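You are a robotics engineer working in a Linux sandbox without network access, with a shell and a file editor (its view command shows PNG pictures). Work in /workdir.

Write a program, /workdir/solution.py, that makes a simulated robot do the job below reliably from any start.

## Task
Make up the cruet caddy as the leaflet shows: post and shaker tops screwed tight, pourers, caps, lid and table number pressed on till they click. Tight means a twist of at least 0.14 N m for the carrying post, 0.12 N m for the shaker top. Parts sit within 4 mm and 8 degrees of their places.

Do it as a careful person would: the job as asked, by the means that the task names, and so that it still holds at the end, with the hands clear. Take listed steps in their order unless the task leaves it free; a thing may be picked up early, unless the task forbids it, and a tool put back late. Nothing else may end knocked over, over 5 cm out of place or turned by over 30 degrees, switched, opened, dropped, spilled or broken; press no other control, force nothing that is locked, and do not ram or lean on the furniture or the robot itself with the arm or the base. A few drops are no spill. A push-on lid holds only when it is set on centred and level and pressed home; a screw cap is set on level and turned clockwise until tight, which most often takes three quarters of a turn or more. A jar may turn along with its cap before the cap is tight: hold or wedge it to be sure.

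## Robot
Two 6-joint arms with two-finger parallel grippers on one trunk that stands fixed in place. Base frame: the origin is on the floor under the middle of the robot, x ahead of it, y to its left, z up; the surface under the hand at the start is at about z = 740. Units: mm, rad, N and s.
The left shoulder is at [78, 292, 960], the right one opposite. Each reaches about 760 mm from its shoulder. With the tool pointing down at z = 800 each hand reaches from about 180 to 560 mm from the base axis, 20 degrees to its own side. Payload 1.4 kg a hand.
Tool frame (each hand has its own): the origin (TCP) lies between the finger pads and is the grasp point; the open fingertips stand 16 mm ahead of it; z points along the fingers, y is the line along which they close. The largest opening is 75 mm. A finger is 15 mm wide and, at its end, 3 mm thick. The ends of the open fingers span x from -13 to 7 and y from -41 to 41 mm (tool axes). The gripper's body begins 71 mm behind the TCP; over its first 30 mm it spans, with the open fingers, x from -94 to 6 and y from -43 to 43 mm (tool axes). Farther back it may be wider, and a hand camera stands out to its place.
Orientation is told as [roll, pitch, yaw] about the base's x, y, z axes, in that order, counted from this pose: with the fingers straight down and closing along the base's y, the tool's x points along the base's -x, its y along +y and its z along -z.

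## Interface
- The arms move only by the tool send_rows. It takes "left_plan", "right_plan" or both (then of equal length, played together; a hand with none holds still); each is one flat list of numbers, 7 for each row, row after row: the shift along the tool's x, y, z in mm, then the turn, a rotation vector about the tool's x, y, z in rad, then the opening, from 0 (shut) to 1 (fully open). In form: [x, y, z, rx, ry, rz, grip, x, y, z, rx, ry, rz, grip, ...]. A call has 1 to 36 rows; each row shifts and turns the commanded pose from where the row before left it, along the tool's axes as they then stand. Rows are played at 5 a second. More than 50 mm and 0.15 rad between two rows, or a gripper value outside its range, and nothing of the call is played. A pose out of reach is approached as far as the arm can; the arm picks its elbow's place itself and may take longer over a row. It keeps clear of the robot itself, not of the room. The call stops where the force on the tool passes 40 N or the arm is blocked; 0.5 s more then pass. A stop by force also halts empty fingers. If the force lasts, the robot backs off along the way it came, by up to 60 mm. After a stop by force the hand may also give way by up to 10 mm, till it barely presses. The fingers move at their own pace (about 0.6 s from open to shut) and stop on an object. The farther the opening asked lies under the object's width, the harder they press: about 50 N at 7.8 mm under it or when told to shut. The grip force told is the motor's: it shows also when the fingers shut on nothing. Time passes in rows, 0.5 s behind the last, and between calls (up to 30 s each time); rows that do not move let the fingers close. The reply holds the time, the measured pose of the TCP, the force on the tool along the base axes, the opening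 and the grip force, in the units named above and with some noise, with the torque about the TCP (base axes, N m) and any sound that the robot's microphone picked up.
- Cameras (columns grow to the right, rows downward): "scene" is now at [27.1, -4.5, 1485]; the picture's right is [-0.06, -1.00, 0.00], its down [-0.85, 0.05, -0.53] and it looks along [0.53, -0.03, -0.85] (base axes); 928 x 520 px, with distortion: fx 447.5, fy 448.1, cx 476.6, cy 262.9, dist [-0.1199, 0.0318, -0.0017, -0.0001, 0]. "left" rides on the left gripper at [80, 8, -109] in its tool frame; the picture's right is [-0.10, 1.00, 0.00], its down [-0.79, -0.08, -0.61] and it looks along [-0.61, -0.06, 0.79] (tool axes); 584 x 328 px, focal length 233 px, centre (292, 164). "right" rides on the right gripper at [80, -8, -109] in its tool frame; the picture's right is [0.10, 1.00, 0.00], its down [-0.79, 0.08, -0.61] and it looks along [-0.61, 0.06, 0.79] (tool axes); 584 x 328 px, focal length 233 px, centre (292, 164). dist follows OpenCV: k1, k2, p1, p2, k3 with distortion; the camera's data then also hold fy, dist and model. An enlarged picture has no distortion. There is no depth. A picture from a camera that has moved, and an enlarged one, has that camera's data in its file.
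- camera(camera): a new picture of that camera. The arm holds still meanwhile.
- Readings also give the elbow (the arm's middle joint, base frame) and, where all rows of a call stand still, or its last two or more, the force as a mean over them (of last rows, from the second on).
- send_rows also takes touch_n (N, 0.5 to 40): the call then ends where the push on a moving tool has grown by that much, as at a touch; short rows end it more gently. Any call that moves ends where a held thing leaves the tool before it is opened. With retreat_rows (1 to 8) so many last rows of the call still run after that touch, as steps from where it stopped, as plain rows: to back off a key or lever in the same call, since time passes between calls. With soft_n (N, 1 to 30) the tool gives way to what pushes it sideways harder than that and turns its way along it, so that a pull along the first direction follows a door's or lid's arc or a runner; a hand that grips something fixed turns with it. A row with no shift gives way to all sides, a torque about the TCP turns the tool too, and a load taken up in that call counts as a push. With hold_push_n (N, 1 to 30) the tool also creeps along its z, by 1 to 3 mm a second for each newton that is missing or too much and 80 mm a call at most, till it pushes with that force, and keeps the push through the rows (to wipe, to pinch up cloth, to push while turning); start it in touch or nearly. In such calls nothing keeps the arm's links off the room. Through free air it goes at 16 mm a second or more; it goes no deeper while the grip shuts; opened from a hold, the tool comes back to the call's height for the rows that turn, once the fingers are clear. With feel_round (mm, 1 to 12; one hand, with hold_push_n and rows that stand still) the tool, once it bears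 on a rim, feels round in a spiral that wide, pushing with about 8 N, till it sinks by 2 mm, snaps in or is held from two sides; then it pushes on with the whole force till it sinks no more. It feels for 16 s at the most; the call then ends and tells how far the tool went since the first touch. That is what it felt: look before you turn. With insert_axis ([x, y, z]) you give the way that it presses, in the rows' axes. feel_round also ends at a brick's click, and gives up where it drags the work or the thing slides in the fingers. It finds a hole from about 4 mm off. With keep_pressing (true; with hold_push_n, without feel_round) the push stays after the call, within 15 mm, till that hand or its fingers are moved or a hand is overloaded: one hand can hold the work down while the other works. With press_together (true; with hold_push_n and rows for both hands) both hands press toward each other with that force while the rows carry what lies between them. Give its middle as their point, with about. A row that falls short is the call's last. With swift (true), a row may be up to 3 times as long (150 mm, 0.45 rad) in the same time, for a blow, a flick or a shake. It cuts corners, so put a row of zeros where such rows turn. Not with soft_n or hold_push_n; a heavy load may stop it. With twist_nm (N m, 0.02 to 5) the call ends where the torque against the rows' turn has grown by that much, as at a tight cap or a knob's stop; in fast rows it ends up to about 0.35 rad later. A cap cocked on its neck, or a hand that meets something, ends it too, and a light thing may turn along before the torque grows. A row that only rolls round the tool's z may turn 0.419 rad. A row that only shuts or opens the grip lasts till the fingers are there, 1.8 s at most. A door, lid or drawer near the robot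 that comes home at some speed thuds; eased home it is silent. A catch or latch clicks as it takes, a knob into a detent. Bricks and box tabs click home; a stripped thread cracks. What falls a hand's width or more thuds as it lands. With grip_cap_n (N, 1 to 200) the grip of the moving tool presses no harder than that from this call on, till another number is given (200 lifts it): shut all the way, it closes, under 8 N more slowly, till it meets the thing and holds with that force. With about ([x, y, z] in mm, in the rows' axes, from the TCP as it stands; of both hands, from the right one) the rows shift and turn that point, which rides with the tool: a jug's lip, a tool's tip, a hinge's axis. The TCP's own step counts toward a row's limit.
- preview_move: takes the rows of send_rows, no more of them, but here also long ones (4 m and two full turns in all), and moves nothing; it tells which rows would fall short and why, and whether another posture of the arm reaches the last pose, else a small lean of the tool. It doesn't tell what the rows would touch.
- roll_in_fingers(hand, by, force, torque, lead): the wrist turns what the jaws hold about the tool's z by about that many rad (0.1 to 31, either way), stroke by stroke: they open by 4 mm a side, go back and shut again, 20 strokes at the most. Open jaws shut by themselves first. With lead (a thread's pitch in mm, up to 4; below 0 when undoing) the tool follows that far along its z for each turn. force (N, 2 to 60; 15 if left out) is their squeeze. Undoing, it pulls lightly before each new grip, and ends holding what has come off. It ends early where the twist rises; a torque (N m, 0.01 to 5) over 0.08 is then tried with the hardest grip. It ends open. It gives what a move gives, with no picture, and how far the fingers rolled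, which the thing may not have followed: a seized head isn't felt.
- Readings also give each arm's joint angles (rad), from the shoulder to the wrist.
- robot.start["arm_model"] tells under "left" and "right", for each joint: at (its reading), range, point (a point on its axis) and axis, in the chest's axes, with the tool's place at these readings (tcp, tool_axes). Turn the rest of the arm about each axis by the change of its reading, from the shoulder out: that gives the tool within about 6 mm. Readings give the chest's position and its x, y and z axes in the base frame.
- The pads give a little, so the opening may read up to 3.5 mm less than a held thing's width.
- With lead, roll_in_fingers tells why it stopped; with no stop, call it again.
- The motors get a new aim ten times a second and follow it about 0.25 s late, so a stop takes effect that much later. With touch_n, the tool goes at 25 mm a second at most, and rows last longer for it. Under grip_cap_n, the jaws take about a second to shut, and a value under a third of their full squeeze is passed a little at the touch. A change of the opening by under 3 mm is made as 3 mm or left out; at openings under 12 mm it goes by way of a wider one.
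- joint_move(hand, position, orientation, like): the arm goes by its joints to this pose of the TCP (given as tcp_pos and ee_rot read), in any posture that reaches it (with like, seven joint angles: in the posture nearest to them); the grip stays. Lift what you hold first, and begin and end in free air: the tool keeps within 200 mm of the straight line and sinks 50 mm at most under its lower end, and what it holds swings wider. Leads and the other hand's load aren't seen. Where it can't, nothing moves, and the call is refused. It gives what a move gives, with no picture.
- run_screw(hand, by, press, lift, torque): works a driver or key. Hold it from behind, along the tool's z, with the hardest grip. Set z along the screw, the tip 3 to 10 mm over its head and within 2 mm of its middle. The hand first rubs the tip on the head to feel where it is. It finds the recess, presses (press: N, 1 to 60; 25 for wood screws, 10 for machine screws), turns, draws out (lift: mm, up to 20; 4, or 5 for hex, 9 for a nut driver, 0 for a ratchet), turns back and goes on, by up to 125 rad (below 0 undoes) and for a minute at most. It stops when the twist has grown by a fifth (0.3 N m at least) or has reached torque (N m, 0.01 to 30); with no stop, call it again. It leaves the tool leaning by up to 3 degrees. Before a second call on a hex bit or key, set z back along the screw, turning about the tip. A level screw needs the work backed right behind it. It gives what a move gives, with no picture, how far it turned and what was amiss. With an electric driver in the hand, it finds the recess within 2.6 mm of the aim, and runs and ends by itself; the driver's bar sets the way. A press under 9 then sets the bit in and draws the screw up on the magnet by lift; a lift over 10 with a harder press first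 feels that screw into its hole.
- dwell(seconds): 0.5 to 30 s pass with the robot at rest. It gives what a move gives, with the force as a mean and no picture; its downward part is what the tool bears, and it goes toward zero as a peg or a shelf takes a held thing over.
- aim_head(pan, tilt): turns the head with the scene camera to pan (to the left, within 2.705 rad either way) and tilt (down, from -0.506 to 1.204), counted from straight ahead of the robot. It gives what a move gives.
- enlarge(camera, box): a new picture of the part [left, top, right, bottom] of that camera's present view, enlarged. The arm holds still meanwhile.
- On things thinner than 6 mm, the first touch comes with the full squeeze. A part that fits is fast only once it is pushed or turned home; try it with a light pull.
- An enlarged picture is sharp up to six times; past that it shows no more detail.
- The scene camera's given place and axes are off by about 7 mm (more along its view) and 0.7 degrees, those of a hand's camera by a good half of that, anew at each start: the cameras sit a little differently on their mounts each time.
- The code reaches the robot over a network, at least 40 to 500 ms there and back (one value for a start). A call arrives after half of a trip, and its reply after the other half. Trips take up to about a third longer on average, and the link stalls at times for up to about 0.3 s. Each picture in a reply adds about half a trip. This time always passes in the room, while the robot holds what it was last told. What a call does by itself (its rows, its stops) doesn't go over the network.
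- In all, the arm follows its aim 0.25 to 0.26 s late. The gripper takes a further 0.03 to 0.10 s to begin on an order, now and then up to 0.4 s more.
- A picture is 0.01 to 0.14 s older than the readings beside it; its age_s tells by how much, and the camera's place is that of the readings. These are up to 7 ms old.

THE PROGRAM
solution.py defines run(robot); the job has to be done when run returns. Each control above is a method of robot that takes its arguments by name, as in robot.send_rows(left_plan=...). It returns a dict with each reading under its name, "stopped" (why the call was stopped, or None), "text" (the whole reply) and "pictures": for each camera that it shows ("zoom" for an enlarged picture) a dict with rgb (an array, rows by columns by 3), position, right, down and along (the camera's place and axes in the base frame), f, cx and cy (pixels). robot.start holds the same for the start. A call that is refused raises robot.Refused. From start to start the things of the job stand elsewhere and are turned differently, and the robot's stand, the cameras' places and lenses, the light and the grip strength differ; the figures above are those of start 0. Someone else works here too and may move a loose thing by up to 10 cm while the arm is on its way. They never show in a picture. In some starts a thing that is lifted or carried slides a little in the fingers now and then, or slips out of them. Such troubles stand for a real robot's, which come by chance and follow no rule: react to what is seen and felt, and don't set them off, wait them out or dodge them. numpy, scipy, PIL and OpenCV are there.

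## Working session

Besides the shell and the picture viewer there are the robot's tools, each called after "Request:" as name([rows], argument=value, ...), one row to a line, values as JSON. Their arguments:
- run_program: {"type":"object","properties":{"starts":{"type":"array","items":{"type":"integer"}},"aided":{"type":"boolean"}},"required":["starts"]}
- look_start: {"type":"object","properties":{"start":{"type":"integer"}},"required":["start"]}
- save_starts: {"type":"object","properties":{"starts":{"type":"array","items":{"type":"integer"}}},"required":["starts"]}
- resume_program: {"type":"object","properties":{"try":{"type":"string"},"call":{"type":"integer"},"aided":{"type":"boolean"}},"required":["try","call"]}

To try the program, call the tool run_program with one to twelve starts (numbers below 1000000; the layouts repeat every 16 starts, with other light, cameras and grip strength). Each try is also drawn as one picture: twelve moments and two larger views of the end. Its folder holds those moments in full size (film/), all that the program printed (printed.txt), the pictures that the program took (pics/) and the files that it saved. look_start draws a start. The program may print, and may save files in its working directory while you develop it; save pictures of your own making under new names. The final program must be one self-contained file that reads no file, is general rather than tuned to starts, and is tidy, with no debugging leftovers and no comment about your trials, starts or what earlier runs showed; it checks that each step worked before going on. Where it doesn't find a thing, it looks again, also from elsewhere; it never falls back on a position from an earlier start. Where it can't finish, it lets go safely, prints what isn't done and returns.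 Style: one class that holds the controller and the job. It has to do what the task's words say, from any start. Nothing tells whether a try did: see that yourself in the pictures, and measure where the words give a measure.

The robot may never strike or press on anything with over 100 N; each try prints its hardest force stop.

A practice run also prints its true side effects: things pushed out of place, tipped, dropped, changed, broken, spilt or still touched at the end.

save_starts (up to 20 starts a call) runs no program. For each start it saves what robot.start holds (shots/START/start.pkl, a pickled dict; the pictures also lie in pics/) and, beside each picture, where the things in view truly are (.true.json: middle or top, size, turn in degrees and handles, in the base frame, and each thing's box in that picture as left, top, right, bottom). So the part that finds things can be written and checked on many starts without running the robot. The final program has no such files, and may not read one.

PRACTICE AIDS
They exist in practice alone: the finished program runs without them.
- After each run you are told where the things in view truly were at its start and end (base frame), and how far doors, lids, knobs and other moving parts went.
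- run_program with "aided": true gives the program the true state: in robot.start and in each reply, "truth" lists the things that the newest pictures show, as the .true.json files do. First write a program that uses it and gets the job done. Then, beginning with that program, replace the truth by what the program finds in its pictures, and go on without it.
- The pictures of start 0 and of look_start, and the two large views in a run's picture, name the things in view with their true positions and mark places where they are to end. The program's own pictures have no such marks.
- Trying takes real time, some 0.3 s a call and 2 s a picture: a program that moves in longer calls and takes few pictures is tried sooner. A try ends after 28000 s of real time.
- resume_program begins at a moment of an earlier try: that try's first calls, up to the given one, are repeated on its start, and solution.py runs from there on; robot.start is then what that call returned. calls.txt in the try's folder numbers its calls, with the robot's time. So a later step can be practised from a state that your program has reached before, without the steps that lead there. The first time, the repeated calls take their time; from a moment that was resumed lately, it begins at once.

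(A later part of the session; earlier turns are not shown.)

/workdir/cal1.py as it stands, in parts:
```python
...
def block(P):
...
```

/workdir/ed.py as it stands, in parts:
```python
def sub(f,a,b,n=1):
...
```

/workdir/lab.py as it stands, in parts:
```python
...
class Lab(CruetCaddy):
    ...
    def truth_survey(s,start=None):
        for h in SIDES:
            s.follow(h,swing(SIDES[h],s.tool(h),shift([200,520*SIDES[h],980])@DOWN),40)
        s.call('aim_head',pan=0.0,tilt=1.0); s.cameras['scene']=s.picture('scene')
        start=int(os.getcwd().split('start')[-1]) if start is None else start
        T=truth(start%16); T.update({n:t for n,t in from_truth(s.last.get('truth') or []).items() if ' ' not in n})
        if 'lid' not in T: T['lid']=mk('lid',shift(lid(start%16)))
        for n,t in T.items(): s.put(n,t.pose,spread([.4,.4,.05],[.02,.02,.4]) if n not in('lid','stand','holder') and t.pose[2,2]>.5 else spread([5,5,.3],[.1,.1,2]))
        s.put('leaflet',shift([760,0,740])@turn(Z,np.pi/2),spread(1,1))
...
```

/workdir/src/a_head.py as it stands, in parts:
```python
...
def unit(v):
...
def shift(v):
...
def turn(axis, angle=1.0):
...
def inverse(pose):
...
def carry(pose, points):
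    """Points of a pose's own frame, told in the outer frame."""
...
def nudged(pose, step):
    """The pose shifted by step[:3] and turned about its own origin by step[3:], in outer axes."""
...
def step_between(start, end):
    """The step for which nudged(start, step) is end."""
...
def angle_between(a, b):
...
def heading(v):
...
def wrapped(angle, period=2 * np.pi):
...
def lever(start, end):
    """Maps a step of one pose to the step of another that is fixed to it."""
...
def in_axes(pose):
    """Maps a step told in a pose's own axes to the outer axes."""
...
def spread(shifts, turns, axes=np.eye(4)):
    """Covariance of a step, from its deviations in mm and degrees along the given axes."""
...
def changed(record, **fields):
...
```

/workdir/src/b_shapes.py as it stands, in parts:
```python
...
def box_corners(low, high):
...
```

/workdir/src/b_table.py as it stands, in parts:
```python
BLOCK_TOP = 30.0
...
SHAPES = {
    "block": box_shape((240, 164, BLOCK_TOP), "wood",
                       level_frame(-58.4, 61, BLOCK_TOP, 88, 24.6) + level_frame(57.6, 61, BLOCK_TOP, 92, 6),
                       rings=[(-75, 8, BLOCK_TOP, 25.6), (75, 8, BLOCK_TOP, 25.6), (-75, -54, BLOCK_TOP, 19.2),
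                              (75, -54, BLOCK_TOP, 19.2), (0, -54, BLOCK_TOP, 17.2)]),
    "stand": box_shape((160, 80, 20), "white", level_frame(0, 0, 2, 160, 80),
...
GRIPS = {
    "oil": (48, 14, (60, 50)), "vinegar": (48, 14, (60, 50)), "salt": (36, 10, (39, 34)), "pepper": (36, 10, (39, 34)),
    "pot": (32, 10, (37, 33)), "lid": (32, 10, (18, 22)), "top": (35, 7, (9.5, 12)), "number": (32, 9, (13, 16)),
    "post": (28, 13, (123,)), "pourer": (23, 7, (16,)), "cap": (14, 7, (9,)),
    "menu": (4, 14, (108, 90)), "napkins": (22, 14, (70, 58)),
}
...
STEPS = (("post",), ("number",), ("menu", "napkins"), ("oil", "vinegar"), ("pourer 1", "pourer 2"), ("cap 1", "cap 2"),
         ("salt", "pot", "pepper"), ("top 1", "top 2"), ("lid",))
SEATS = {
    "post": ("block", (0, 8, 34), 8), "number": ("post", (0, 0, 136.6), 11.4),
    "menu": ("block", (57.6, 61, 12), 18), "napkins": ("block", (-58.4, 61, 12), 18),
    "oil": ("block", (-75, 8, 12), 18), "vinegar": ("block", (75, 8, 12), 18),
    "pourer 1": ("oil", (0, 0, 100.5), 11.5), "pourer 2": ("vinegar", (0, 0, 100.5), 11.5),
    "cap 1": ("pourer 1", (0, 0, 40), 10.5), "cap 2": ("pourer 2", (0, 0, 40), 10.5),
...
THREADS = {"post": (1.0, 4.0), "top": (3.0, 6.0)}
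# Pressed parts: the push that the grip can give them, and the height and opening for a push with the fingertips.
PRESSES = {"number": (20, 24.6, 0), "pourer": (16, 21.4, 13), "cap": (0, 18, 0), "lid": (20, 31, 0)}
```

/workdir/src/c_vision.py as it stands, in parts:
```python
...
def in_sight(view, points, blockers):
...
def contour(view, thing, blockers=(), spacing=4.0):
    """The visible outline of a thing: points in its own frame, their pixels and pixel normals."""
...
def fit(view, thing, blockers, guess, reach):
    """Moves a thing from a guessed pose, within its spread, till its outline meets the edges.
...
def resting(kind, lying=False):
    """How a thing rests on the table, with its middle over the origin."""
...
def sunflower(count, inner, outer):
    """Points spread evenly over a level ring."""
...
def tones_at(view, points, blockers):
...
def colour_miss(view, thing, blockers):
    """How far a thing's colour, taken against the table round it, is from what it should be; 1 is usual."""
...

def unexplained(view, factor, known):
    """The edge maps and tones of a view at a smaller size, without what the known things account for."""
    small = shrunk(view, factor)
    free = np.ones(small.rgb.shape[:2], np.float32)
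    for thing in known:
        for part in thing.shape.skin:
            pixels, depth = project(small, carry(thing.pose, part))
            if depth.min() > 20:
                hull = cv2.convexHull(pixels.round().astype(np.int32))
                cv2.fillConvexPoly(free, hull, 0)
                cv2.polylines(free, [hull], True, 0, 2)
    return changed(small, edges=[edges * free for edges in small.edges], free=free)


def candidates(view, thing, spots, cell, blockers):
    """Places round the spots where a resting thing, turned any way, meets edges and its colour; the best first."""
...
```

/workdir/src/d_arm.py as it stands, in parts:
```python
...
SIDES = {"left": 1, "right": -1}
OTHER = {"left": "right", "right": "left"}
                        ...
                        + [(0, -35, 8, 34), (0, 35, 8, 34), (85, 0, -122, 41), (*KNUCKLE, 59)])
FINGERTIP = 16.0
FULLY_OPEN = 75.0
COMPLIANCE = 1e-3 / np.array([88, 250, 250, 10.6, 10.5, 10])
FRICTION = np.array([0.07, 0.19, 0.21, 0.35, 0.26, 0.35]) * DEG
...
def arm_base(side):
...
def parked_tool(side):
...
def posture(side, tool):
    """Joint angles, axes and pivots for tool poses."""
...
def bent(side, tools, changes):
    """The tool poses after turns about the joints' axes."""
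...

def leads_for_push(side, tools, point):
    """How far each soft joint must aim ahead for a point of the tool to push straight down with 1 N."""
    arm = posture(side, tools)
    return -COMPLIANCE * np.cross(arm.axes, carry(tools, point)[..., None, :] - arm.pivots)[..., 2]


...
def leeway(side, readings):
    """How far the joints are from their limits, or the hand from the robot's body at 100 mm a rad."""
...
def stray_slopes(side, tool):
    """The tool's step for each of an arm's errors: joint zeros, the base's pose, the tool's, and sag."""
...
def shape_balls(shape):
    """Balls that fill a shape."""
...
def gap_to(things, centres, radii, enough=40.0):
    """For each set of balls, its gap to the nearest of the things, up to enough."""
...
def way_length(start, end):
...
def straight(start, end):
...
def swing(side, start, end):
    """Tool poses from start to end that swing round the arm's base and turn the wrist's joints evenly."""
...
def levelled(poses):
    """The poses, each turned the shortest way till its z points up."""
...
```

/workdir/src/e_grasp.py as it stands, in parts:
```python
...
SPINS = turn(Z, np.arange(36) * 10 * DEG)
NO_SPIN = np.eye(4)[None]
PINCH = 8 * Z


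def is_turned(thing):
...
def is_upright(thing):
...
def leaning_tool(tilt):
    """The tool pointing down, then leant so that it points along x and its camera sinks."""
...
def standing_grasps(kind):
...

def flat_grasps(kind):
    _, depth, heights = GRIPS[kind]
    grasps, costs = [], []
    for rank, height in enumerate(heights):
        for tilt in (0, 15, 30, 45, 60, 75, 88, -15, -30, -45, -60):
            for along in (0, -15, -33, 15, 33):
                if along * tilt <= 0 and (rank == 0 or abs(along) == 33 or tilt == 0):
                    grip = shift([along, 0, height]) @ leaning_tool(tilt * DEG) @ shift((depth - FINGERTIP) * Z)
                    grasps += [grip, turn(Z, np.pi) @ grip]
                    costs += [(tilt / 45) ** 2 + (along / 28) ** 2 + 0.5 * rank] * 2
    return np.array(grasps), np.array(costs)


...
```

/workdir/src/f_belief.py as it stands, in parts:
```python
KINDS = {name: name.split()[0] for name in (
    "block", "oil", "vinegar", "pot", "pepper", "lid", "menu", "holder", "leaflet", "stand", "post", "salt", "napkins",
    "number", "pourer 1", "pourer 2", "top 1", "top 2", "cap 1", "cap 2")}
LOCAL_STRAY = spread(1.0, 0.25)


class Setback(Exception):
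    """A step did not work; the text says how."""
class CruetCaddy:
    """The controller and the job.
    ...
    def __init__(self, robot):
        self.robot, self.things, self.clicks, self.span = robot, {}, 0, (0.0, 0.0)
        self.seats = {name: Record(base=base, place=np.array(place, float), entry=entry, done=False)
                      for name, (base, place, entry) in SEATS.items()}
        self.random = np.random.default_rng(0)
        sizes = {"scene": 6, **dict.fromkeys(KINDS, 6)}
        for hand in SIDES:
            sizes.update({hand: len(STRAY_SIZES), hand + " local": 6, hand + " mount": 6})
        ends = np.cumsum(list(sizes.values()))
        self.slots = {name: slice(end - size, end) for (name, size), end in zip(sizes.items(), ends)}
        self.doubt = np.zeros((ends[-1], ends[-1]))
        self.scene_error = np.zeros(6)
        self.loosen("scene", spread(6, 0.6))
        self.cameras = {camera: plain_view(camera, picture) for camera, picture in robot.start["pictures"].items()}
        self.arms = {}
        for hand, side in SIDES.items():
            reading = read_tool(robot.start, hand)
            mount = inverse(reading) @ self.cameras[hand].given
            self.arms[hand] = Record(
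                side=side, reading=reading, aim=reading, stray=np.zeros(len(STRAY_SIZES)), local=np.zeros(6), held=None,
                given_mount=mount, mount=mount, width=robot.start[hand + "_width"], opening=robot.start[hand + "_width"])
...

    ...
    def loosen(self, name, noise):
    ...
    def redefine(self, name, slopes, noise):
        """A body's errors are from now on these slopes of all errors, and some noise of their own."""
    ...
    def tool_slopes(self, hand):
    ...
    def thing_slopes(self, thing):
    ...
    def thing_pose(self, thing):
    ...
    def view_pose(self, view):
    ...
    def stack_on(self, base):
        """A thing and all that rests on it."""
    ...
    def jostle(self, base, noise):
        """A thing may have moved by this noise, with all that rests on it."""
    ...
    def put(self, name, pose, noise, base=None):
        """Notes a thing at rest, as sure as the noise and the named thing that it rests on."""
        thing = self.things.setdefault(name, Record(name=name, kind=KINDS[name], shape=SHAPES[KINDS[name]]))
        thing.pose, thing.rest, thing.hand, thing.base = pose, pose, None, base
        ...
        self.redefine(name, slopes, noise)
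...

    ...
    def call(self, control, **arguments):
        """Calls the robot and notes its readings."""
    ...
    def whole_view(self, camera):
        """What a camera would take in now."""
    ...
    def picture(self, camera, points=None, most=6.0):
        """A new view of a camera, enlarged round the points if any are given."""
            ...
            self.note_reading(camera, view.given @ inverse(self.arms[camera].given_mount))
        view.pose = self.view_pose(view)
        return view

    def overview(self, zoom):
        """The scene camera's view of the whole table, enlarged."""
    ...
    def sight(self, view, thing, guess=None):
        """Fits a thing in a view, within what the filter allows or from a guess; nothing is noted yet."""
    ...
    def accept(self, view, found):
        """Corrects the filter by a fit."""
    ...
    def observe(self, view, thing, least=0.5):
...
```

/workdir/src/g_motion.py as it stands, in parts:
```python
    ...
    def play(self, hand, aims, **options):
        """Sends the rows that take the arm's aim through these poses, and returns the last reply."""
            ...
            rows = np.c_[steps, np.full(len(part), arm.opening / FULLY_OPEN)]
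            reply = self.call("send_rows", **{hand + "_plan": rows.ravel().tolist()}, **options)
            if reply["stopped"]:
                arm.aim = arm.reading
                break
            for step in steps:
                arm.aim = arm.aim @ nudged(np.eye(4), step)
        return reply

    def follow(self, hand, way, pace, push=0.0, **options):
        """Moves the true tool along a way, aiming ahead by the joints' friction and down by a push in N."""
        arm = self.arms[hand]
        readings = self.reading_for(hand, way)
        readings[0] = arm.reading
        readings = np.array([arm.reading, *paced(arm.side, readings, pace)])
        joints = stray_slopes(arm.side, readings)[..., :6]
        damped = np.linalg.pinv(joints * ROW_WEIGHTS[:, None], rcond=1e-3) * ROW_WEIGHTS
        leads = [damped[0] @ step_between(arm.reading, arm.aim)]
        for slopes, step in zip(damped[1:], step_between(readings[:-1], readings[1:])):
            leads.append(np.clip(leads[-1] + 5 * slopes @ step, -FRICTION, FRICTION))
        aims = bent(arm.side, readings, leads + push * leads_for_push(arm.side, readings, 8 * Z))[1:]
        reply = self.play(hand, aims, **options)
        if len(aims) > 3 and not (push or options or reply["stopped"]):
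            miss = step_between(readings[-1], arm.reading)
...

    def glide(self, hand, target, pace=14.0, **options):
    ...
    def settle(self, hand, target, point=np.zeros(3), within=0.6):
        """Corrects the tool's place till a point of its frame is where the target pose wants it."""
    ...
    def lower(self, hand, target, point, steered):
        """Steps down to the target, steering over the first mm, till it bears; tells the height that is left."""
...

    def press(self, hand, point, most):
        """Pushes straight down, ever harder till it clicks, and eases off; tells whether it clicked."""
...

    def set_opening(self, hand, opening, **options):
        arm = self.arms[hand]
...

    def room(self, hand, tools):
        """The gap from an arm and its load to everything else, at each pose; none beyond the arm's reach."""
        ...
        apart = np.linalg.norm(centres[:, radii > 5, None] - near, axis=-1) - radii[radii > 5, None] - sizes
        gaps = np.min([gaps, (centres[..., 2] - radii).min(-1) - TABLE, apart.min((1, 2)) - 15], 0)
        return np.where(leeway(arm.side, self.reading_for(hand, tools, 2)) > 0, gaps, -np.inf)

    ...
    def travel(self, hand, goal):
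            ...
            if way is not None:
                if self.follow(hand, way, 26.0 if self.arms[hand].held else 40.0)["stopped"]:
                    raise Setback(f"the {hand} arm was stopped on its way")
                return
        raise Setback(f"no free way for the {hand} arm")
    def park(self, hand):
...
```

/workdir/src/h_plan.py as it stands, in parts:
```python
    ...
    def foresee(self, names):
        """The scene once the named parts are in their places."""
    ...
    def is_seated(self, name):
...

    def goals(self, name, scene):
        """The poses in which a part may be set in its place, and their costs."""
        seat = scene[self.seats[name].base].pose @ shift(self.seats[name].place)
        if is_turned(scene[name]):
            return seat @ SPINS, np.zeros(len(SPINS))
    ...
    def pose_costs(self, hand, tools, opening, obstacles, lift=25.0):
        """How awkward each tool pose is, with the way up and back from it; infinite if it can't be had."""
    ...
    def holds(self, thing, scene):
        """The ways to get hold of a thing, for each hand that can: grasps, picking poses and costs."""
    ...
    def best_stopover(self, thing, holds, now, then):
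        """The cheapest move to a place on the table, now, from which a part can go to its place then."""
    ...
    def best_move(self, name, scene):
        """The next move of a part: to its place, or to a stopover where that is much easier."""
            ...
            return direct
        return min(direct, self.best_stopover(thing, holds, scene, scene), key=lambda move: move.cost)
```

```bash
cd /workdir; cp -r src bak/src_b; cat > tmp/e.py <<'EOF'
from ed import sub
sub('src/d_arm.py','''def leads_for_push(side, tools, point):
    """How far each soft joint must aim ahead for a point of the tool to push straight down with 1 N."""
    arm = posture(side, tools)
    return -COMPLIANCE * np.cross(arm.axes, carry(tools, point)[..., None, :] - arm.pivots)[..., 2]
''','''def leads_for_push(side, tools, point, force):
    """How far each soft joint must aim ahead for a point of the tool to push with a force."""
    arm = posture(side, tools)
    return COMPLIANCE * (np.cross(arm.axes, carry(tools, point)[..., None, :] - arm.pivots) @ force)
''')
sub('src/d_arm.py','FINGERTIP = 16.0\n','FINGERTIP = 16.0\nPINCH = 8 * Z\n')
sub('src/e_grasp.py','PINCH = 8 * Z\n','')
sub('src/e_grasp.py','''def flat_grasps(kind):''','''def pressing_poses(kind):
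    """Tool poses with the fingertips' lowest edge on a standing part, that edge's middle, and their costs."""
    tilts = np.array([0, 10, 20, 30, 38, 46, 54, -10, -20]) * DEG
    edges = np.outer(6 * np.sign(tilts), X) + FINGERTIP * Z
    return shift(PRESSES[kind][1] * Z) @ leaning_tool(tilts) @ shift(-edges), edges, (tilts / 0.4) ** 2


def flat_grasps(kind):''')
sub('src/g_motion.py','''            reply = self.call("send_rows", **{hand + "_plan": rows.ravel().tolist()}, **options)
            if reply["stopped"]:
                arm.aim = arm.reading
                break
            for step in steps:
                arm.aim = arm.aim @ nudged(np.eye(4), step)
        return reply
''','''            reply = self.call("send_rows", **{hand + "_plan": rows.ravel().tolist()}, **options)
            if reply["stopped"]:
                arm.aim = arm.reading
                self.call("dwell", seconds=0.5)
                break
            for step in steps:
                arm.aim = arm.aim @ nudged(np.eye(4), step)
        if arm.held and not self.has_hold(hand, arm.held):
            name, arm.held = arm.held.name, None
            del self.things[name]
            raise Setback(f"the {name} slipped out of the fingers")
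        return reply

    def has_hold(self, hand, thing):
        width = GRIPS[thing.kind][0]
        return 0.3 * width < self.arms[hand].width < width + 6
''')
sub('src/g_motion.py','push=0.0, **options):\n        """Moves the true tool along a way, aiming ahead by the joints\' friction and down by a push in N."""',
 'force=np.zeros(3), **options):\n        """Moves the true tool along a way, aiming ahead by the joints\' friction and by a force to push with."""')
sub('src/g_motion.py','leads + push * leads_for_push(arm.side, readings, 8 * Z))','leads + leads_for_push(arm.side, readings, PINCH, force))')
sub('src/g_motion.py','not (push or options or reply["stopped"])','not (force.any() or options or reply["stopped"])')
s=open('src/g_motion.py').read(); a=s.index('    def press('); b=s.index('    def set_opening')
s=s[:a]+'''    def bear(self, hand, rest, point, force):
        """Eases the aim to where a point of the tool, held at a reading, pushes with a force."""
        arm = self.arms[hand]
        aim = bent(arm.side, rest, leads_for_push(arm.side, rest, point, force))
        return self.play(hand, straight(arm.aim, aim)[1:])

    def ease(self, hand):
        """Takes the push off."""
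        self.bear(hand, self.arms[hand].reading, PINCH, np.zeros(3))

    def press(self, hand, point, most):
        """Pushes straight down, ever harder till it clicks, and eases off."""
        arm, clicks = self.arms[hand], self.clicks
        rest = arm.reading
        for force in np.arange(6, most + 10, 4):
            reply = self.bear(hand, rest, point, -force * Z)
            if (self.clicks > clicks or reply["stopped"] or reply[hand + "_force"][2] > most
                    or way_length(rest, arm.reading) > 14 + force):
                break
        self.bear(hand, rest, point, np.zeros(3))

'''+s[b:]
open('src/g_motion.py','w').write(s)
sub('src/g_motion.py','.min(-1) - TABLE, apart','.min(-1) - self.floor, apart')
sub('src/g_motion.py','''                if self.follow(hand, way, 26.0 if self.arms[hand].held else 40.0)["stopped"]:
                    raise Setback(f"the {hand} arm was stopped on its way")
''','''                reply = self.follow(hand, way, 26.0 if self.arms[hand].held else 40.0)
                if reply["stopped"] or way_length(self.tool(hand), goal) > 40:
                    raise Setback(f"the {hand} arm did not get where it was going")
''')
sub('src/f_belief.py','''        self.robot, self.things, self.clicks, self.span = robot, {}, 0, (0.0, 0.0)
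        self.seats = {name: Record(base=base, place=np.array(place, float), entry=entry, done=False)
''','''        self.robot, self.things, self.handled = robot, {}, set()
        self.clicks, self.span, self.floor = 0, (0.0, 0.0), TABLE
        self.seats = {name: Record(base=base, place=np.array(place, float), entry=entry, turned=0.0, done=False)
''')
sub('src/f_belief.py','shape=SHAPES[KINDS[name]]))','shape=SHAPES[KINDS[name]], lead=0.0))')
sub('src/f_belief.py','''        view.pose = self.view_pose(view)
        thing = changed(thing, pose=self.thing_pose(thing))
''','''        view.pose = self.view_pose(view)
        thing = changed(thing, pose=self.thing_pose(thing))
''')
sub('src/h_plan.py','''    def goals(self, name, scene):
        """The poses in which a part may be set in its place, and their costs."""
        seat = scene[self.seats[name].base].pose @ shift(self.seats[name].place)
''','''    def seat_pose(self, name, scene):
        return scene[self.seats[name].base].pose @ shift(self.seats[name].place)

    def goals(self, name, scene):
        """The poses in which a part may be set in its place, and their costs."""
        seat = self.seat_pose(name, scene)
''')
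sub('src/h_plan.py','''        return min(direct, self.best_stopover(thing, holds, scene, scene), key=lambda move: move.cost)
''','''        return min(direct, self.best_stopover(thing, holds, scene, scene), key=lambda move: move.cost)

    def best_contact(self, thing, grasps, costs, opening):
        """The hand, the index and the spin of the handiest of these tool poses at a standing part."""
        obstacles = [other for other in self.things.values() if other.name != thing.name]
        totals = np.array([self.pose_costs(hand, (thing.pose @ SPINS)[None] @ grasps[:, None], opening, obstacles, 12.0)
                           for hand in SIDES]) + costs[:, None]
        if totals.min() == np.inf:
            raise Setback(f"no hand gets at the {thing.name}")
        hand, index, spin = np.unravel_index(totals.argmin(), totals.shape)
        return list(SIDES)[hand], index, SPINS[spin]

    def best_arc(self, thing):
        """The hand and grasp that can turn a standing part farthest in one stroke, and the stroke's ends."""
        obstacles = [other for other in self.things.values() if other.name != thing.name]
        grasps, own_costs = standing_grasps(thing.kind)
        tools = (levelled(thing.pose) @ turn(Z, np.arange(72) * 5 * DEG))[None] @ grasps[:, None]
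        best = Record(worth=0.0)
        for hand in SIDES:
            costs = self.pose_costs(hand, tools, GRIPS[thing.kind][0] + 10, obstacles, 0.0)
            for (grasp, own_cost, row), limit in product(zip(grasps, own_costs, np.tile(costs, 2)), (3.0, 6.0, 9.0)):
                for first, after in np.flatnonzero(np.diff(np.r_[0, row < limit, 0])).reshape(-1, 2):
                    first = max(first, after - 41)
                    worth = (after - first - 3) / (4 + limit + own_cost)
                    if worth > best.worth:
                        best = Record(worth=worth, hand=hand, grasp=grasp, start=(after - 1) * 5 * DEG, end=first * 5 * DEG)
        if not best.worth:
            raise Setback(f"no hand has room to turn the {thing.name}")
        return best

    def arrange(self, names):
        """Gives twin parts the handier of their places, and puts first what would be hardest last."""
        def costs():
            return {name: min(self.best_move(name, self.foresee(set(names) - {name})).cost, 100) for name in names}

        def swap():
            self.seats[names[0]], self.seats[names[1]] = self.seats[names[1]], self.seats[names[0]]

        if len(names) < 2 or not all(name in self.things and self.seats[name].base in self.things for name in names):
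            return names
        chosen = costs()
        if KINDS[names[0]] == KINDS[names[1]] and not any(map(self.is_seated, names)):
            swap()
            swapped = costs()
            if sum(swapped.values()) < sum(chosen.values()):
                chosen = swapped
            else:
                swap()
        return sorted(names, key=chosen.get, reverse=True)
''')
EOF
./py tmp/e.py
cat > src/i_look.py <<'EOF'
    # ---- Keeping track ------------------------------------------------------------------------

    def close_up(self, camera, things, margin=8.0):
        """An enlarged view of the things, as far as they are in the camera's field."""
        points = np.concatenate([carry(thing.pose, box_corners(thing.shape.rim.min(0) - margin,
                                                               thing.shape.rim.max(0) + margin)) for thing in things])
        return self.picture(camera, points, 6.0 if camera == "scene" else 4.0)

    def shows(self, view, thing):
        """Whether enough of a thing's outline is in sight to go by."""
        view.pose = self.view_pose(view)
        count = len(contour(view, thing, self.blockers(view))[0])
        return count >= 20 and count > 0.3 * len(contour(view, thing)[0])

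    def unsettle(self, thing, size):
        """A thing may have slid by about so many mm: in the fingers, on what bears it, or over the table."""
        if thing.hand:
            to_origin = lever(shift(PINCH), thing.in_hand)
            noise = spread(size * np.array([0.5, 0.05, 0.7]), size * np.array([0.1, 1.2, 0.1]))
            self.loosen(thing.name, to_origin @ noise @ to_origin.T)
        elif thing.base:
            self.jostle(thing, spread(0.5 * size, size))
        else:
            to_origin = lever(shift(carry(thing.pose, thing.shape.middle)), thing.pose)
            noise = spread([size, size, 0], [0, 0, size * min(60 / thing.shape.radius, 2.5)])
            self.jostle(thing, to_origin @ noise @ to_origin.T)

    def locate(self, view, thing, sizes=(0, 3, 12)):
        """Looks for a thing ever farther from its place; tells whether it is there, or None where it is hidden."""
        if not self.shows(view, thing):
            return None
        doubt, best = self.doubt.copy(), Record(worth=0.45, size=None)
        for rank, size in enumerate(sizes):
            self.unsettle(thing, size)
            found = self.sight(view, thing)
            self.doubt = doubt.copy()
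            worth = found.support - 0.004 * found.surprise - 0.05 * rank if found and found.surprise < 30 else 0
            if worth > best.worth:
                best = changed(found, worth=worth, size=size)
            if best.worth > 0.68:
                break
        if best.size is None:
            return False
        self.unsettle(thing, best.size)
        self.accept(view, best)
        if thing.kind == "cap" and not (thing.hand or is_upright(thing)):
            self.weigh_ends(view, thing)
        return True

    def weigh_ends(self, view, thing):
        """Adds to the lead that a lying cap's record has over the one turned end for end, and keeps the better."""
        middle = shift(carry(thing.pose, thing.shape.middle))
        poses = thing.pose, middle @ turn(Z, np.pi) @ inverse(middle) @ thing.pose
        loose = spread([1.5, 1.5, 0.5], [0.1, 0.1, 5])
        same, other = (fit(view, changed(thing, pose=pose, spread=loose), self.blockers(view), pose, 8) for pose in poses)
        thing.lead += (same.support - other.support) * np.sqrt(same.seen)
        if thing.lead < 0:
            thing.pose, thing.rest, thing.lead = poses[1], poses[1], -thing.lead
            self.unsettle(thing, 1.0)
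            self.observe(view, thing)

    def see_landmarks(self, view, names=("block",)):
        """Corrects the filter by those of the named things that are in sight; a moved block is followed."""
        for name in names:
            if name in self.things and self.shows(view, self.things[name]):
                self.locate(view, self.things[name], (0, 3))

    def viewpoints(self, hand, point, distances, margin):
        """Free tool poses that show a place from these distances, in many attitudes."""
        count, side, draw = 400, SIDES[hand], self.random.uniform
        facing = heading(point - arm_base(side)) + draw(-0.7, 0.7, count)
        tools = (shift(point) @ turn(Z, facing) @ leaning_tool(draw(-0.3, 1.0, count)) @ turn(Z, draw(-1, 1, count))
                 @ shift(np.outer(draw(*distances, count), -Z)) @ turn(Y, draw(0, 0.3, count)))
        tools = tools[leeway(side, tools) > 0.2]
        return tools[self.room(hand, tools) > margin] if len(tools) else tools

    def hand_view(self, hand, tool):
        """What a hand's camera would take in with the tool at a pose."""
        return changed(self.cameras[hand], pose=tool @ self.arms[hand].mount)

    def calibrate(self, hand):
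        """Learns where the hand's camera sits, and how the arm strays, from a few looks at the block."""
        arm, middle = self.arms[hand], carry(self.things["block"].pose, BLOCK_TOP * Z)
        fingers = self.fingers(hand)
        self.observe(self.picture(hand, carry(fingers.pose, box_corners((-25, -55, -25), (10, 55, 25)))), fingers)
        for _ in range(5):
            tools = self.viewpoints(hand, middle, (120, 280), 48)
            if len(tools):
                slopes, slot = stray_slopes(arm.side, tools), self.slots[hand]
                doubts = slopes @ self.doubt[slot, slot] @ np.swapaxes(slopes, 1, 2)
                gains = np.linalg.slogdet(doubts + LOCAL_STRAY)[1] - way_length(self.tool(hand), tools) / 200
                self.travel(hand, tools[gains.argmax()])
                self.see_landmarks(self.picture(hand))
        self.park(hand)

EOF
cat > src/j_skills.py <<'EOF'
    # ---- Taking and setting down --------------------------------------------------------------

    def hover_near(self, hand, target, points):
        """A roomy pose with a free straight way to the target, from which the points are seen if possible."""
        ups, backs = np.array(list(product((0, 15, 30, 50, 75, 105, 140, 180), (0, 25, 50, 80)))).T
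        hovers = shift(np.outer(ups, Z)) @ target @ shift(np.outer(backs, -Z))
        gaps, need = self.room(hand, hovers), min(self.room(hand, target[None])[0] - 2, 4)
        blockers = [thing for thing in self.things.values() if thing.hand is None]
        seen = np.array([in_sight(self.hand_view(hand, hover), points, blockers).mean() for hover in hovers])
        costs = way_length(hovers, target) / 100 - 2 * seen + 4 * np.maximum(1 - gaps / 22, 0)
        for i in np.argsort(costs):
            if gaps[i] > 6 and self.room(hand, straight(hovers[i], target)).min() > need:
                return hovers[i]
        raise Setback(f"no free approach for the {hand} arm")

    def withdraw(self, hand):
        """Backs the hand away from what it has worked on."""
        tool = self.tool(hand)
        self.glide(hand, self.hover_near(hand, tool, carry(tool, [3 * FINGERTIP * Z])), 10.0)

    def reach(self, hand, thing, grasp, opening, point=PINCH):
        """Brings the tool to a pose at a resting thing, by sight; stops short where the thing has moved."""
        arm, planned = self.arms[hand], thing.pose @ grasp
        target = lambda: thing.pose @ grasp
        self.park(OTHER[hand])
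        arm.opening = min(opening, FULLY_OPEN)
        marks = carry(thing.pose, thing.shape.rim + unit(thing.shape.rim - thing.shape.middle) * 3)
        self.travel(hand, self.hover_near(hand, planned, marks))
        self.see_landmarks(self.picture(hand), ("block", "stand"))
        for short, margin in ((12, 20), (0, 8)):
            if self.locate(self.close_up(hand, [thing], margin), thing) is False and not self.locate(
                    self.close_up("scene", [thing], margin), thing, (0,)):
                raise Setback(f"the {thing.name} is not where it was")
            if way_length(planned, target()) > 45:
                return False
            back = self.tool(hand)[:3, 3] - target()[:3, 3]
            self.glide(hand, shift(unit(back) * min(short, np.linalg.norm(back))) @ target(), 6.0 + short / 1.5)
        self.settle(hand, target(), point, 0.9)
        return True

    def grip(self, hand, thing):
        self.set_opening(hand, 0)
        if not self.has_hold(hand, thing):
            self.set_opening(hand, GRIPS[thing.kind][0] + 18)
            raise Setback(f"the fingers missed the {thing.name}")

    def attach(self, hand, thing):
        """Notes that the pads have centred the thing and hold it."""
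        tool = self.tool(hand)
        slopes = in_axes(tool).T @ (self.thing_slopes(thing) - lever(tool, thing.pose) @ self.tool_slopes(hand))
        held = inverse(tool) @ thing.pose
        pinch = shift(held[:3, 3] + held[:3, 2] * np.dot(PINCH - held[:3, 3], held[:3, 2]) if is_turned(thing)
                      else PINCH - held[:3, 1] * np.dot(PINCH - held[:3, 3], held[:3, 1]))
        across = unit(Y - held[:3, 2] * held[1, 2]) if is_turned(thing) else held[:3, 1] * np.sign(held[1, 1])
        centring = np.r_[-pinch[1, 3] * Y, np.cross(across, Y)]
        thing.hand, thing.base, thing.in_hand = hand, None, nudged(pinch, centring) @ inverse(pinch) @ held
        to_origin = lever(pinch, held)
        self.redefine(thing.name, to_origin @ np.diag([1, 0, 1, 0, 1, 0]) @ lever(held, pinch) @ slopes,
                      to_origin @ spread([0.7, 0.3, 0.7], [0.6, 1.2, 0.6]) @ to_origin.T)
        thing.pose, self.arms[hand].held = self.thing_pose(thing), thing

    def take(self, thing, move):
        """Picks a thing up and looks how it sits in the fingers."""
        hand = move.hand
        if self.reach(hand, thing, move.pick, GRIPS[thing.kind][0] + 18):
            self.handled.add(thing.name)
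            self.grip(hand, thing)
            self.attach(hand, thing)
            self.glide(hand, shift(26 * Z) @ self.tool(hand), 6.0)
            self.locate(self.close_up(hand, [thing]), thing)

    def let_go(self, hand, pose, noise, base=None):
        """Opens the fingers, notes the load at rest and backs away."""
        arm = self.arms[hand]
        thing, arm.held = arm.held, None
        self.ease(hand)
        self.set_opening(hand, GRIPS[thing.kind][0] + 10)
        self.put(thing.name, pose, noise, base)
        self.withdraw(hand)

    def put_down(self, thing, goal):
        """Sets the load down on the table."""
        hand = thing.hand
        above = lambda gap: shift(gap * Z) @ goal @ inverse(thing.in_hand)
        self.travel(hand, self.hover_near(hand, above(20), goal[None, :3, 3]))
        self.see_landmarks(self.picture(hand))
        self.locate(self.close_up(hand, [thing]), thing, (1, 4, 12))
        self.glide(hand, above(20))
        self.glide(hand, above(6), 6.0)
        self.lower(hand, above(-9), PINCH, 0)
        pose = shift((thing.pose[:3, 3] - goal[:3, 3]) * [1, 1, 0]) @ goal
        self.let_go(hand, pose, spread([2, 2, 0.1], [0.05, 0.05, 3]))

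    # ---- Fitting ------------------------------------------------------------------------------

    def look_at_fit(self, thing, base, sizes):
        """Corrects the poses of a load and of what it is to sit on, by the hand's camera and the head's."""
        self.see_landmarks(self.picture(thing.hand))
        seen = []
        for camera in (thing.hand, "scene"):
            view = self.close_up(camera, [thing] if base.name == "block" else [thing, base])
            seen.append(self.locate(view, base, (0, 3)))
            self.locate(view, thing, sizes if camera in SIDES else (0,))
        if False in seen and True not in seen:
            raise Setback(f"the {base.name} is not where it was")

    def insert(self, thing, goal):
        """Brings the load over its place and lowers it, trying round about till it goes in."""
        hand, seat = thing.hand, self.seats[thing.name]
        base = self.things[seat.base]
        place, foot = inverse(base.pose) @ goal, lambda: thing.in_hand[:3, 3]
        above = lambda gap: shift(gap * Z) @ base.pose @ place @ inverse(thing.in_hand)
        marks = carry(goal, sunflower(8, 25, 35) + (seat.entry + 3) * Z)
        self.travel(hand, self.hover_near(hand, above(seat.entry + 14), marks))
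        self.look_at_fit(thing, base, (1, 4, 12))
        self.glide(hand, above(seat.entry + 14))
        self.glide(hand, above(seat.entry + 5), 6.0)
        for along, across in PECKS:
            self.settle(hand, above(seat.entry + 5), foot(), 1.5)
            self.look_at_fit(thing, base, (0.5, 3))
            ray = unit((thing.pose[:3, 3] - self.whole_view(hand).pose[:3, 3]) * [1, 1, 0])
            aside = shift(along * ray + across * np.cross(Z, ray))
            self.settle(hand, aside @ above(seat.entry + 3.5), foot())
            left = self.lower(hand, aside @ above(-2), foot(), 5) - 2
            if left > seat.entry - 4:
                self.press(hand, foot(), 6)
                left = -step_between(thing.pose, base.pose @ place)[2]
            if left < seat.entry - 4:
                return
            self.ease(hand)
            self.glide(hand, shift((seat.entry + 5 - left) * Z) @ self.tool(hand), 4.0)
            self.jostle(self.things["block"], BLOCK_SLIDE)
        raise Setback(f"the {thing.name} does not go in")

    def set_in_place(self, thing, goal):
        """Puts the load in its place, presses it home if the grip can, and checks that it stays."""
        hand, seat, clicks = thing.hand, self.seats[thing.name], self.clicks
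        place = inverse(self.things[seat.base].pose) @ goal
        self.insert(thing, goal)
        if thing.kind in PRESSES and self.clicks == clicks:
            self.press(hand, thing.in_hand[:3, 3], PRESSES[thing.kind][0])
        self.jostle(self.things["block"], BLOCK_SLIDE)
        self.let_go(hand, self.things[seat.base].pose @ place, spread([0.8, 0.8, 1.0], 1.5), seat.base)
        seat.turned = 0.0
        self.inspect(thing, hand)
        seat.done = self.clicks > clicks if thing.kind in PRESSES else thing.kind not in THREADS

    def inspect(self, thing, hand):
        """Checks by sight that a part sits in its place; if not, it is a loose part again."""
        self.see_landmarks(self.picture(hand))
        seen = [self.locate(self.close_up(camera, [thing], 15), thing, (0, 4, 12)) for camera in (hand, "scene")]
        off = inverse(self.seat_pose(thing.name, self.things)) @ thing.pose
        low = -THREADS.get(thing.kind, (0, 0))[1] - 4
        if False in seen and True not in seen:
            self.forget(thing)
        elif np.hypot(*off[:2, 3]) > 5 or not low < off[2, 3] < 5 or angle_between(off[:3, 2], Z) > 10 * DEG:
            thing.base = None
        if not self.is_seated(thing.name):
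            raise Setback(f"the {thing.name} does not sit in its place")

    def press_home(self, thing, gripped):
        """Presses a part that sits loose till it clicks: with the fingertips, or gripped anew."""
        clicks = self.clicks
        if gripped:
            grasps, costs = standing_grasps(thing.kind)
            points, opening = np.tile(PINCH, (len(grasps), 1)), GRIPS[thing.kind][0] + 12
        else:
            grasps, points, costs = pressing_poses(thing.kind)
            opening = PRESSES[thing.kind][2]
        hand, index, spin = self.best_contact(thing, grasps, costs, opening)
        if not self.reach(hand, thing, shift((0 if gripped else 4) * Z) @ spin @ grasps[index], opening, points[index]):
            raise Setback(f"the {thing.name} has moved")
        if gripped:
            self.grip(hand, thing)
        else:
            self.lower(hand, shift(-8 * Z) @ thing.pose @ spin @ grasps[index], points[index], 3)
        self.press(hand, points[index], 32)
        self.set_opening(hand, opening)
        self.jostle(self.things["block"], BLOCK_SLIDE)
        self.withdraw(hand)
        self.inspect(thing, hand)
        self.seats[thing.name].done = self.clicks > clicks

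EOF
cat > src/k_screw.py <<'EOF'
    # ---- Screwing -----------------------------------------------------------------------------

    def circle(self, thing, arc, start, end):
        return levelled(thing.pose) @ turn(Z, np.linspace(start, end, int(abs(end - start) / 0.06) + 2)) @ arc.grasp

    def arc_angle(self, thing, arc):
        """Where on its arc the hand is."""
        spin = inverse(levelled(thing.pose)) @ self.tool(arc.hand) @ inverse(arc.grasp)
        middle = (arc.start + arc.end) / 2
        return middle + wrapped(heading(spin[:3, 0]) - middle)

    def twist(self, thing, arc, end, force, torque, pace):
        """Turns the gripped part clockwise to an angle of the arc; tells whether the torque stopped it first."""
        hand, seat, (pitch, length) = arc.hand, self.seats[thing.name], THREADS[thing.kind]
        start = self.arc_angle(thing, arc)
        self.bear(hand, self.arms[hand].reading, PINCH, force)
        way = self.circle(thing, arc, start, end)
        way = shift((self.tool(hand)[2, 3] - way[0, 2, 3]) * Z) @ way
        stopped = self.follow(hand, way, pace, force, twist_nm=torque)["stopped"]
        before, seat.turned = seat.turned, seat.turned + start - self.arc_angle(thing, arc)
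        sunk = np.minimum(np.array([before, seat.turned]) * pitch / (2 * np.pi), length)
        thing.pose = shift((sunk[0] - sunk[1]) * Z) @ thing.pose
        return "twist" in str(stopped) or "torque" in str(stopped)

    def screw_push(self, thing, late):
        """The push for a stroke, so many rad after the thread should have ended. It wedges a shaker in its hole."""
        if thing.kind == "post" or late < -2:
            return -12.0 * Z
        inward = unit((self.things["block"].pose[:3, 3] - thing.pose[:3, 3]) * [1, 1, 0])
        return -16 * Z + 5 * inward if late < 5 else -20 * Z + 8 * inward

    def screw(self, thing):
        """Turns a part that sits on its thread clockwise, stroke by stroke, till it is tight."""
        seat, (pitch, length), arc = self.seats[thing.name], THREADS[thing.kind], self.best_arc(thing)
        hand, opening, whole = arc.hand, GRIPS[thing.kind][0] + 10, 2 * np.pi * length / pitch
        if not self.reach(hand, thing, turn(Z, arc.start) @ arc.grasp, opening):
            raise Setback(f"the {thing.name} has moved")
        limit = max(seat.turned, whole) + 4 * np.pi
        while not seat.done:
            self.grip(hand, thing)
            force = self.screw_push(thing, seat.turned + (arc.start - arc.end) / 2 - whole)
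            tight = self.twist(thing, arc, arc.end, force, 0.2, 14.0)
            if tight and self.arc_angle(thing, arc) > arc.end + 0.2:
                end = max(self.arc_angle(thing, arc) - 0.6, arc.end)
                seat.done = self.twist(thing, arc, end, force, 0.3 if thing.kind == "post" else 0.2, 5.0)
            self.ease(hand)
            self.set_opening(hand, opening)
            self.jostle(self.things["block"], BLOCK_SLIDE)
            self.jostle(thing, spread(0.4, 0.3))
            if seat.done or seat.turned > limit:
                break
            self.follow(hand, self.circle(thing, arc, self.arc_angle(thing, arc), arc.start), 24.0)
            self.see_landmarks(self.picture(hand))
            self.locate(self.close_up(hand, [thing], 15), thing, (0, 3))
            self.settle(hand, self.circle(thing, arc, arc.start, arc.end)[0], PINCH, 0.9)
        self.withdraw(hand)
        self.jostle(thing, spread([0, 0, 1.0], 0))
        tight, seat.done = seat.done, False
        self.inspect(thing, hand)
        risen = (inverse(self.seat_pose(thing.name, self.things)) @ thing.pose)[2, 3] + length
        seat.done = tight and (seat.turned > 0.8 * whole or risen < 0.3 * length)

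EOF
cat > src/l_survey.py <<'EOF'
    # ---- Searching ----------------------------------------------------------------------------

    def missing(self, names=KINDS):
        return [name for name in names if name not in self.things]

    def forget(self, thing):
        for part in self.stack_on(thing):
            del self.things[part.name]

    def has_room(self, thing):
        """Whether a thing could be there, or would stand in another."""
        balls = shape_balls(thing.shape)
        others = [other for other in self.things.values() if other.name != thing.name and other.hand is None]
        return gap_to(others, carry(thing.pose, balls[:, :3])[None], balls[:, 3])[0] > -8

    def detect(self, view, name, spots, cell):
        """Looks for a thing on the table round the spots, and notes it if it is found."""
        kind, blockers, best = KINDS[name], self.blockers(view), Record(worth=0.5 if name.startswith("pourer") else 0.58)
        size = 3 + SHAPES[kind].radius / 20
        noise = spread([size, size, 0.1], [0.05, 0.05, 6])
        upset = name in self.handled and len(SHAPES[kind].cones) > 0
        for lying in (True,) if kind == "pourer" else (True, False) if upset or kind == "cap" else (False,):
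            model = Record(name=name, kind=kind, shape=SHAPES[kind], pose=resting(kind, lying))
            for pose in candidates(view, model, spots, cell, blockers):
                found = self.sight(view, self.put(name, pose, noise))
                del self.things[name]
                if found and found.seen >= 20 and self.has_room(found):
                    found.worth, found.start = likeness(view, found, blockers), pose
                    best = found if found.worth > best.worth else best
        if hasattr(best, "start"):
            self.put(name, best.start, noise)
            self.accept(view, best)

    def scan(self, view, spots, cell):
        """Looks in a view for all that is missing; the post is in its stand at first, the menu in its holder."""
        seen = tones_at(view, (spots[:, None] + sunflower(12, 0, cell / 2)).reshape(-1, 3), self.blockers(view))
        if len(seen) < 12:
            return
        view.table = np.median(seen, axis=0)
        for name in self.missing():
            partner, place = PARTNERS.get(name, (None, None))
            if partner in self.things and not self.handled & {name, partner}:
                thing = self.put(name, self.things[partner].pose @ shift(place), spread([0.8, 0.8, 0.3], 0.7), partner)
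                if name == "holder":
                    thing.base, self.things[partner].base = None, name
                self.locate(view, thing, (0,))
            elif not partner or self.handled & {name, partner}:
                self.detect(view, name, spots, cell)

    def scan_table(self):
        view = self.overview(3)
        self.scan(view, table_grid(100), 100)
        return view

    def search(self, view, wanted):
        """Looks for the wanted things with the hands' cameras, first where the head's view shows least."""
        things, points = list(self.things.values()), table_grid(25)
        reach = np.min([np.linalg.norm((points - arm_base(side))[:, :2], axis=1) for side in SIDES.values()], 0)
        points = points[(reach < 740) & (gap_to(things, points[:, None] + 8 * Z, 0.0) > 3)
                        & (np.abs(points[:, 1] - np.mean(self.span)) < np.ptp(self.span) / 2 + 120)
                        & in_sight(view, points, [thing for thing in things if thing.name == "leaflet"])]
        needs = np.where(in_sight(view, points + 8 * Z, self.blockers(view)), 0.1, 1.0)
        neighbours = np.linalg.norm(points[:, None] - points, axis=-1) < 110
        for _ in range(24):
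            if not self.missing(wanted):
                break
            middle = (neighbours @ needs).argmax()
            near, best = np.flatnonzero(neighbours[middle]), Record(worth=0.0)
            for hand in SIDES:
                for tool in self.viewpoints(hand, points[middle], (110, 330), 35)[:25]:
                    seen = near[in_sight(self.hand_view(hand, tool), points[near] + 8 * Z, things)]
                    if needs[seen].sum() > best.worth:
                        best = Record(worth=needs[seen].sum(), hand=hand, tool=tool, seen=seen)
            needs[near] *= 0.6
            if best.worth:
                self.park(OTHER[best.hand])
                self.travel(best.hand, best.tool)
                self.see_landmarks(self.picture(best.hand), ("block", "stand", "menu", "napkins", "oil", "vinegar"))
                spots = points[best.seen]
                self.scan(self.picture(best.hand, np.concatenate([spots - 20 * X, spots + 60 * Z]), 3.0),
                          np.unique(np.round(spots / 50), axis=0) * [50, 50, 0] + TABLE * Z, 55)
                needs[best.seen] *= 0.1

    def survey(self):
        """Clears the head's view, finds the things and gets to know the arms."""
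        for hand, side in SIDES.items():
            self.follow(hand, swing(side, self.tool(hand), parked_tool(side)), 40.0)
        self.call("aim_head", pan=0.0, tilt=1.0)
        self.cameras["scene"] = self.picture("scene")
        view = self.scan_table()
        if self.missing():
            view = self.scan_table()
        across = [thing.pose[1, 3] for thing in self.things.values()] or [0.0]
        self.span = min(across), max(across)
        self.floor = TABLE + min(max([0] + [SHAPES[KINDS[name]].height for name in self.missing()]), 150)
        self.search(view, ["block"])
        if "block" in self.things:
            for hand in SIDES:
                self.calibrate(hand)
            self.search(view, KINDS)
        self.floor = TABLE

    def take_stock(self, wanted):
        """With the hands parked, checks where the loose things are, and looks for any that are gone."""
        for hand in SIDES:
            self.park(hand)
        view, gone = self.overview(2), []
        for thing in list(self.things.values()):
            if thing.name not in self.things or thing.hand or thing.name in SEATS and self.is_seated(thing.name):
                continue
            found = self.sight(view, thing)
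            if found and found.support > 0.6 and found.surprise < 12 and thing.name not in wanted:
                continue
            sizes = (1, 4, 12, 40) if thing.name == "block" else (1, 4, 12)
            if self.locate(self.close_up("scene", [thing], 40), thing, sizes) is False and thing.name != "block":
                gone += self.stack_on(thing)
                self.forget(thing)
        if gone or self.missing(wanted):
            self.search(self.scan_table(), wanted)
        for thing in gone:
            if thing.name not in self.things:
                self.put(thing.name, thing.pose, spread([5, 5, 0.1], [0.05, 0.05, 5]), thing.base)

EOF
cat > src/m_job.py <<'EOF'
    # ---- The job ------------------------------------------------------------------------------

    def bring(self, name):
        """Takes a part to its place, by way of the table where it has to change hands or grasps."""
        for _ in range(10):
            if not self.things[name].hand:
                self.take_stock([name])
            if name not in self.things:
                raise Setback(f"the {name} is not to be found")
            thing, move = self.things[name], self.best_move(name, self.things)
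            if move.cost == np.inf:
                raise Setback(f"no hand can bring the {name} to its place")
            if not thing.hand:
                self.take(thing, move)
            elif move.final:
                return self.set_in_place(thing, move.goal)
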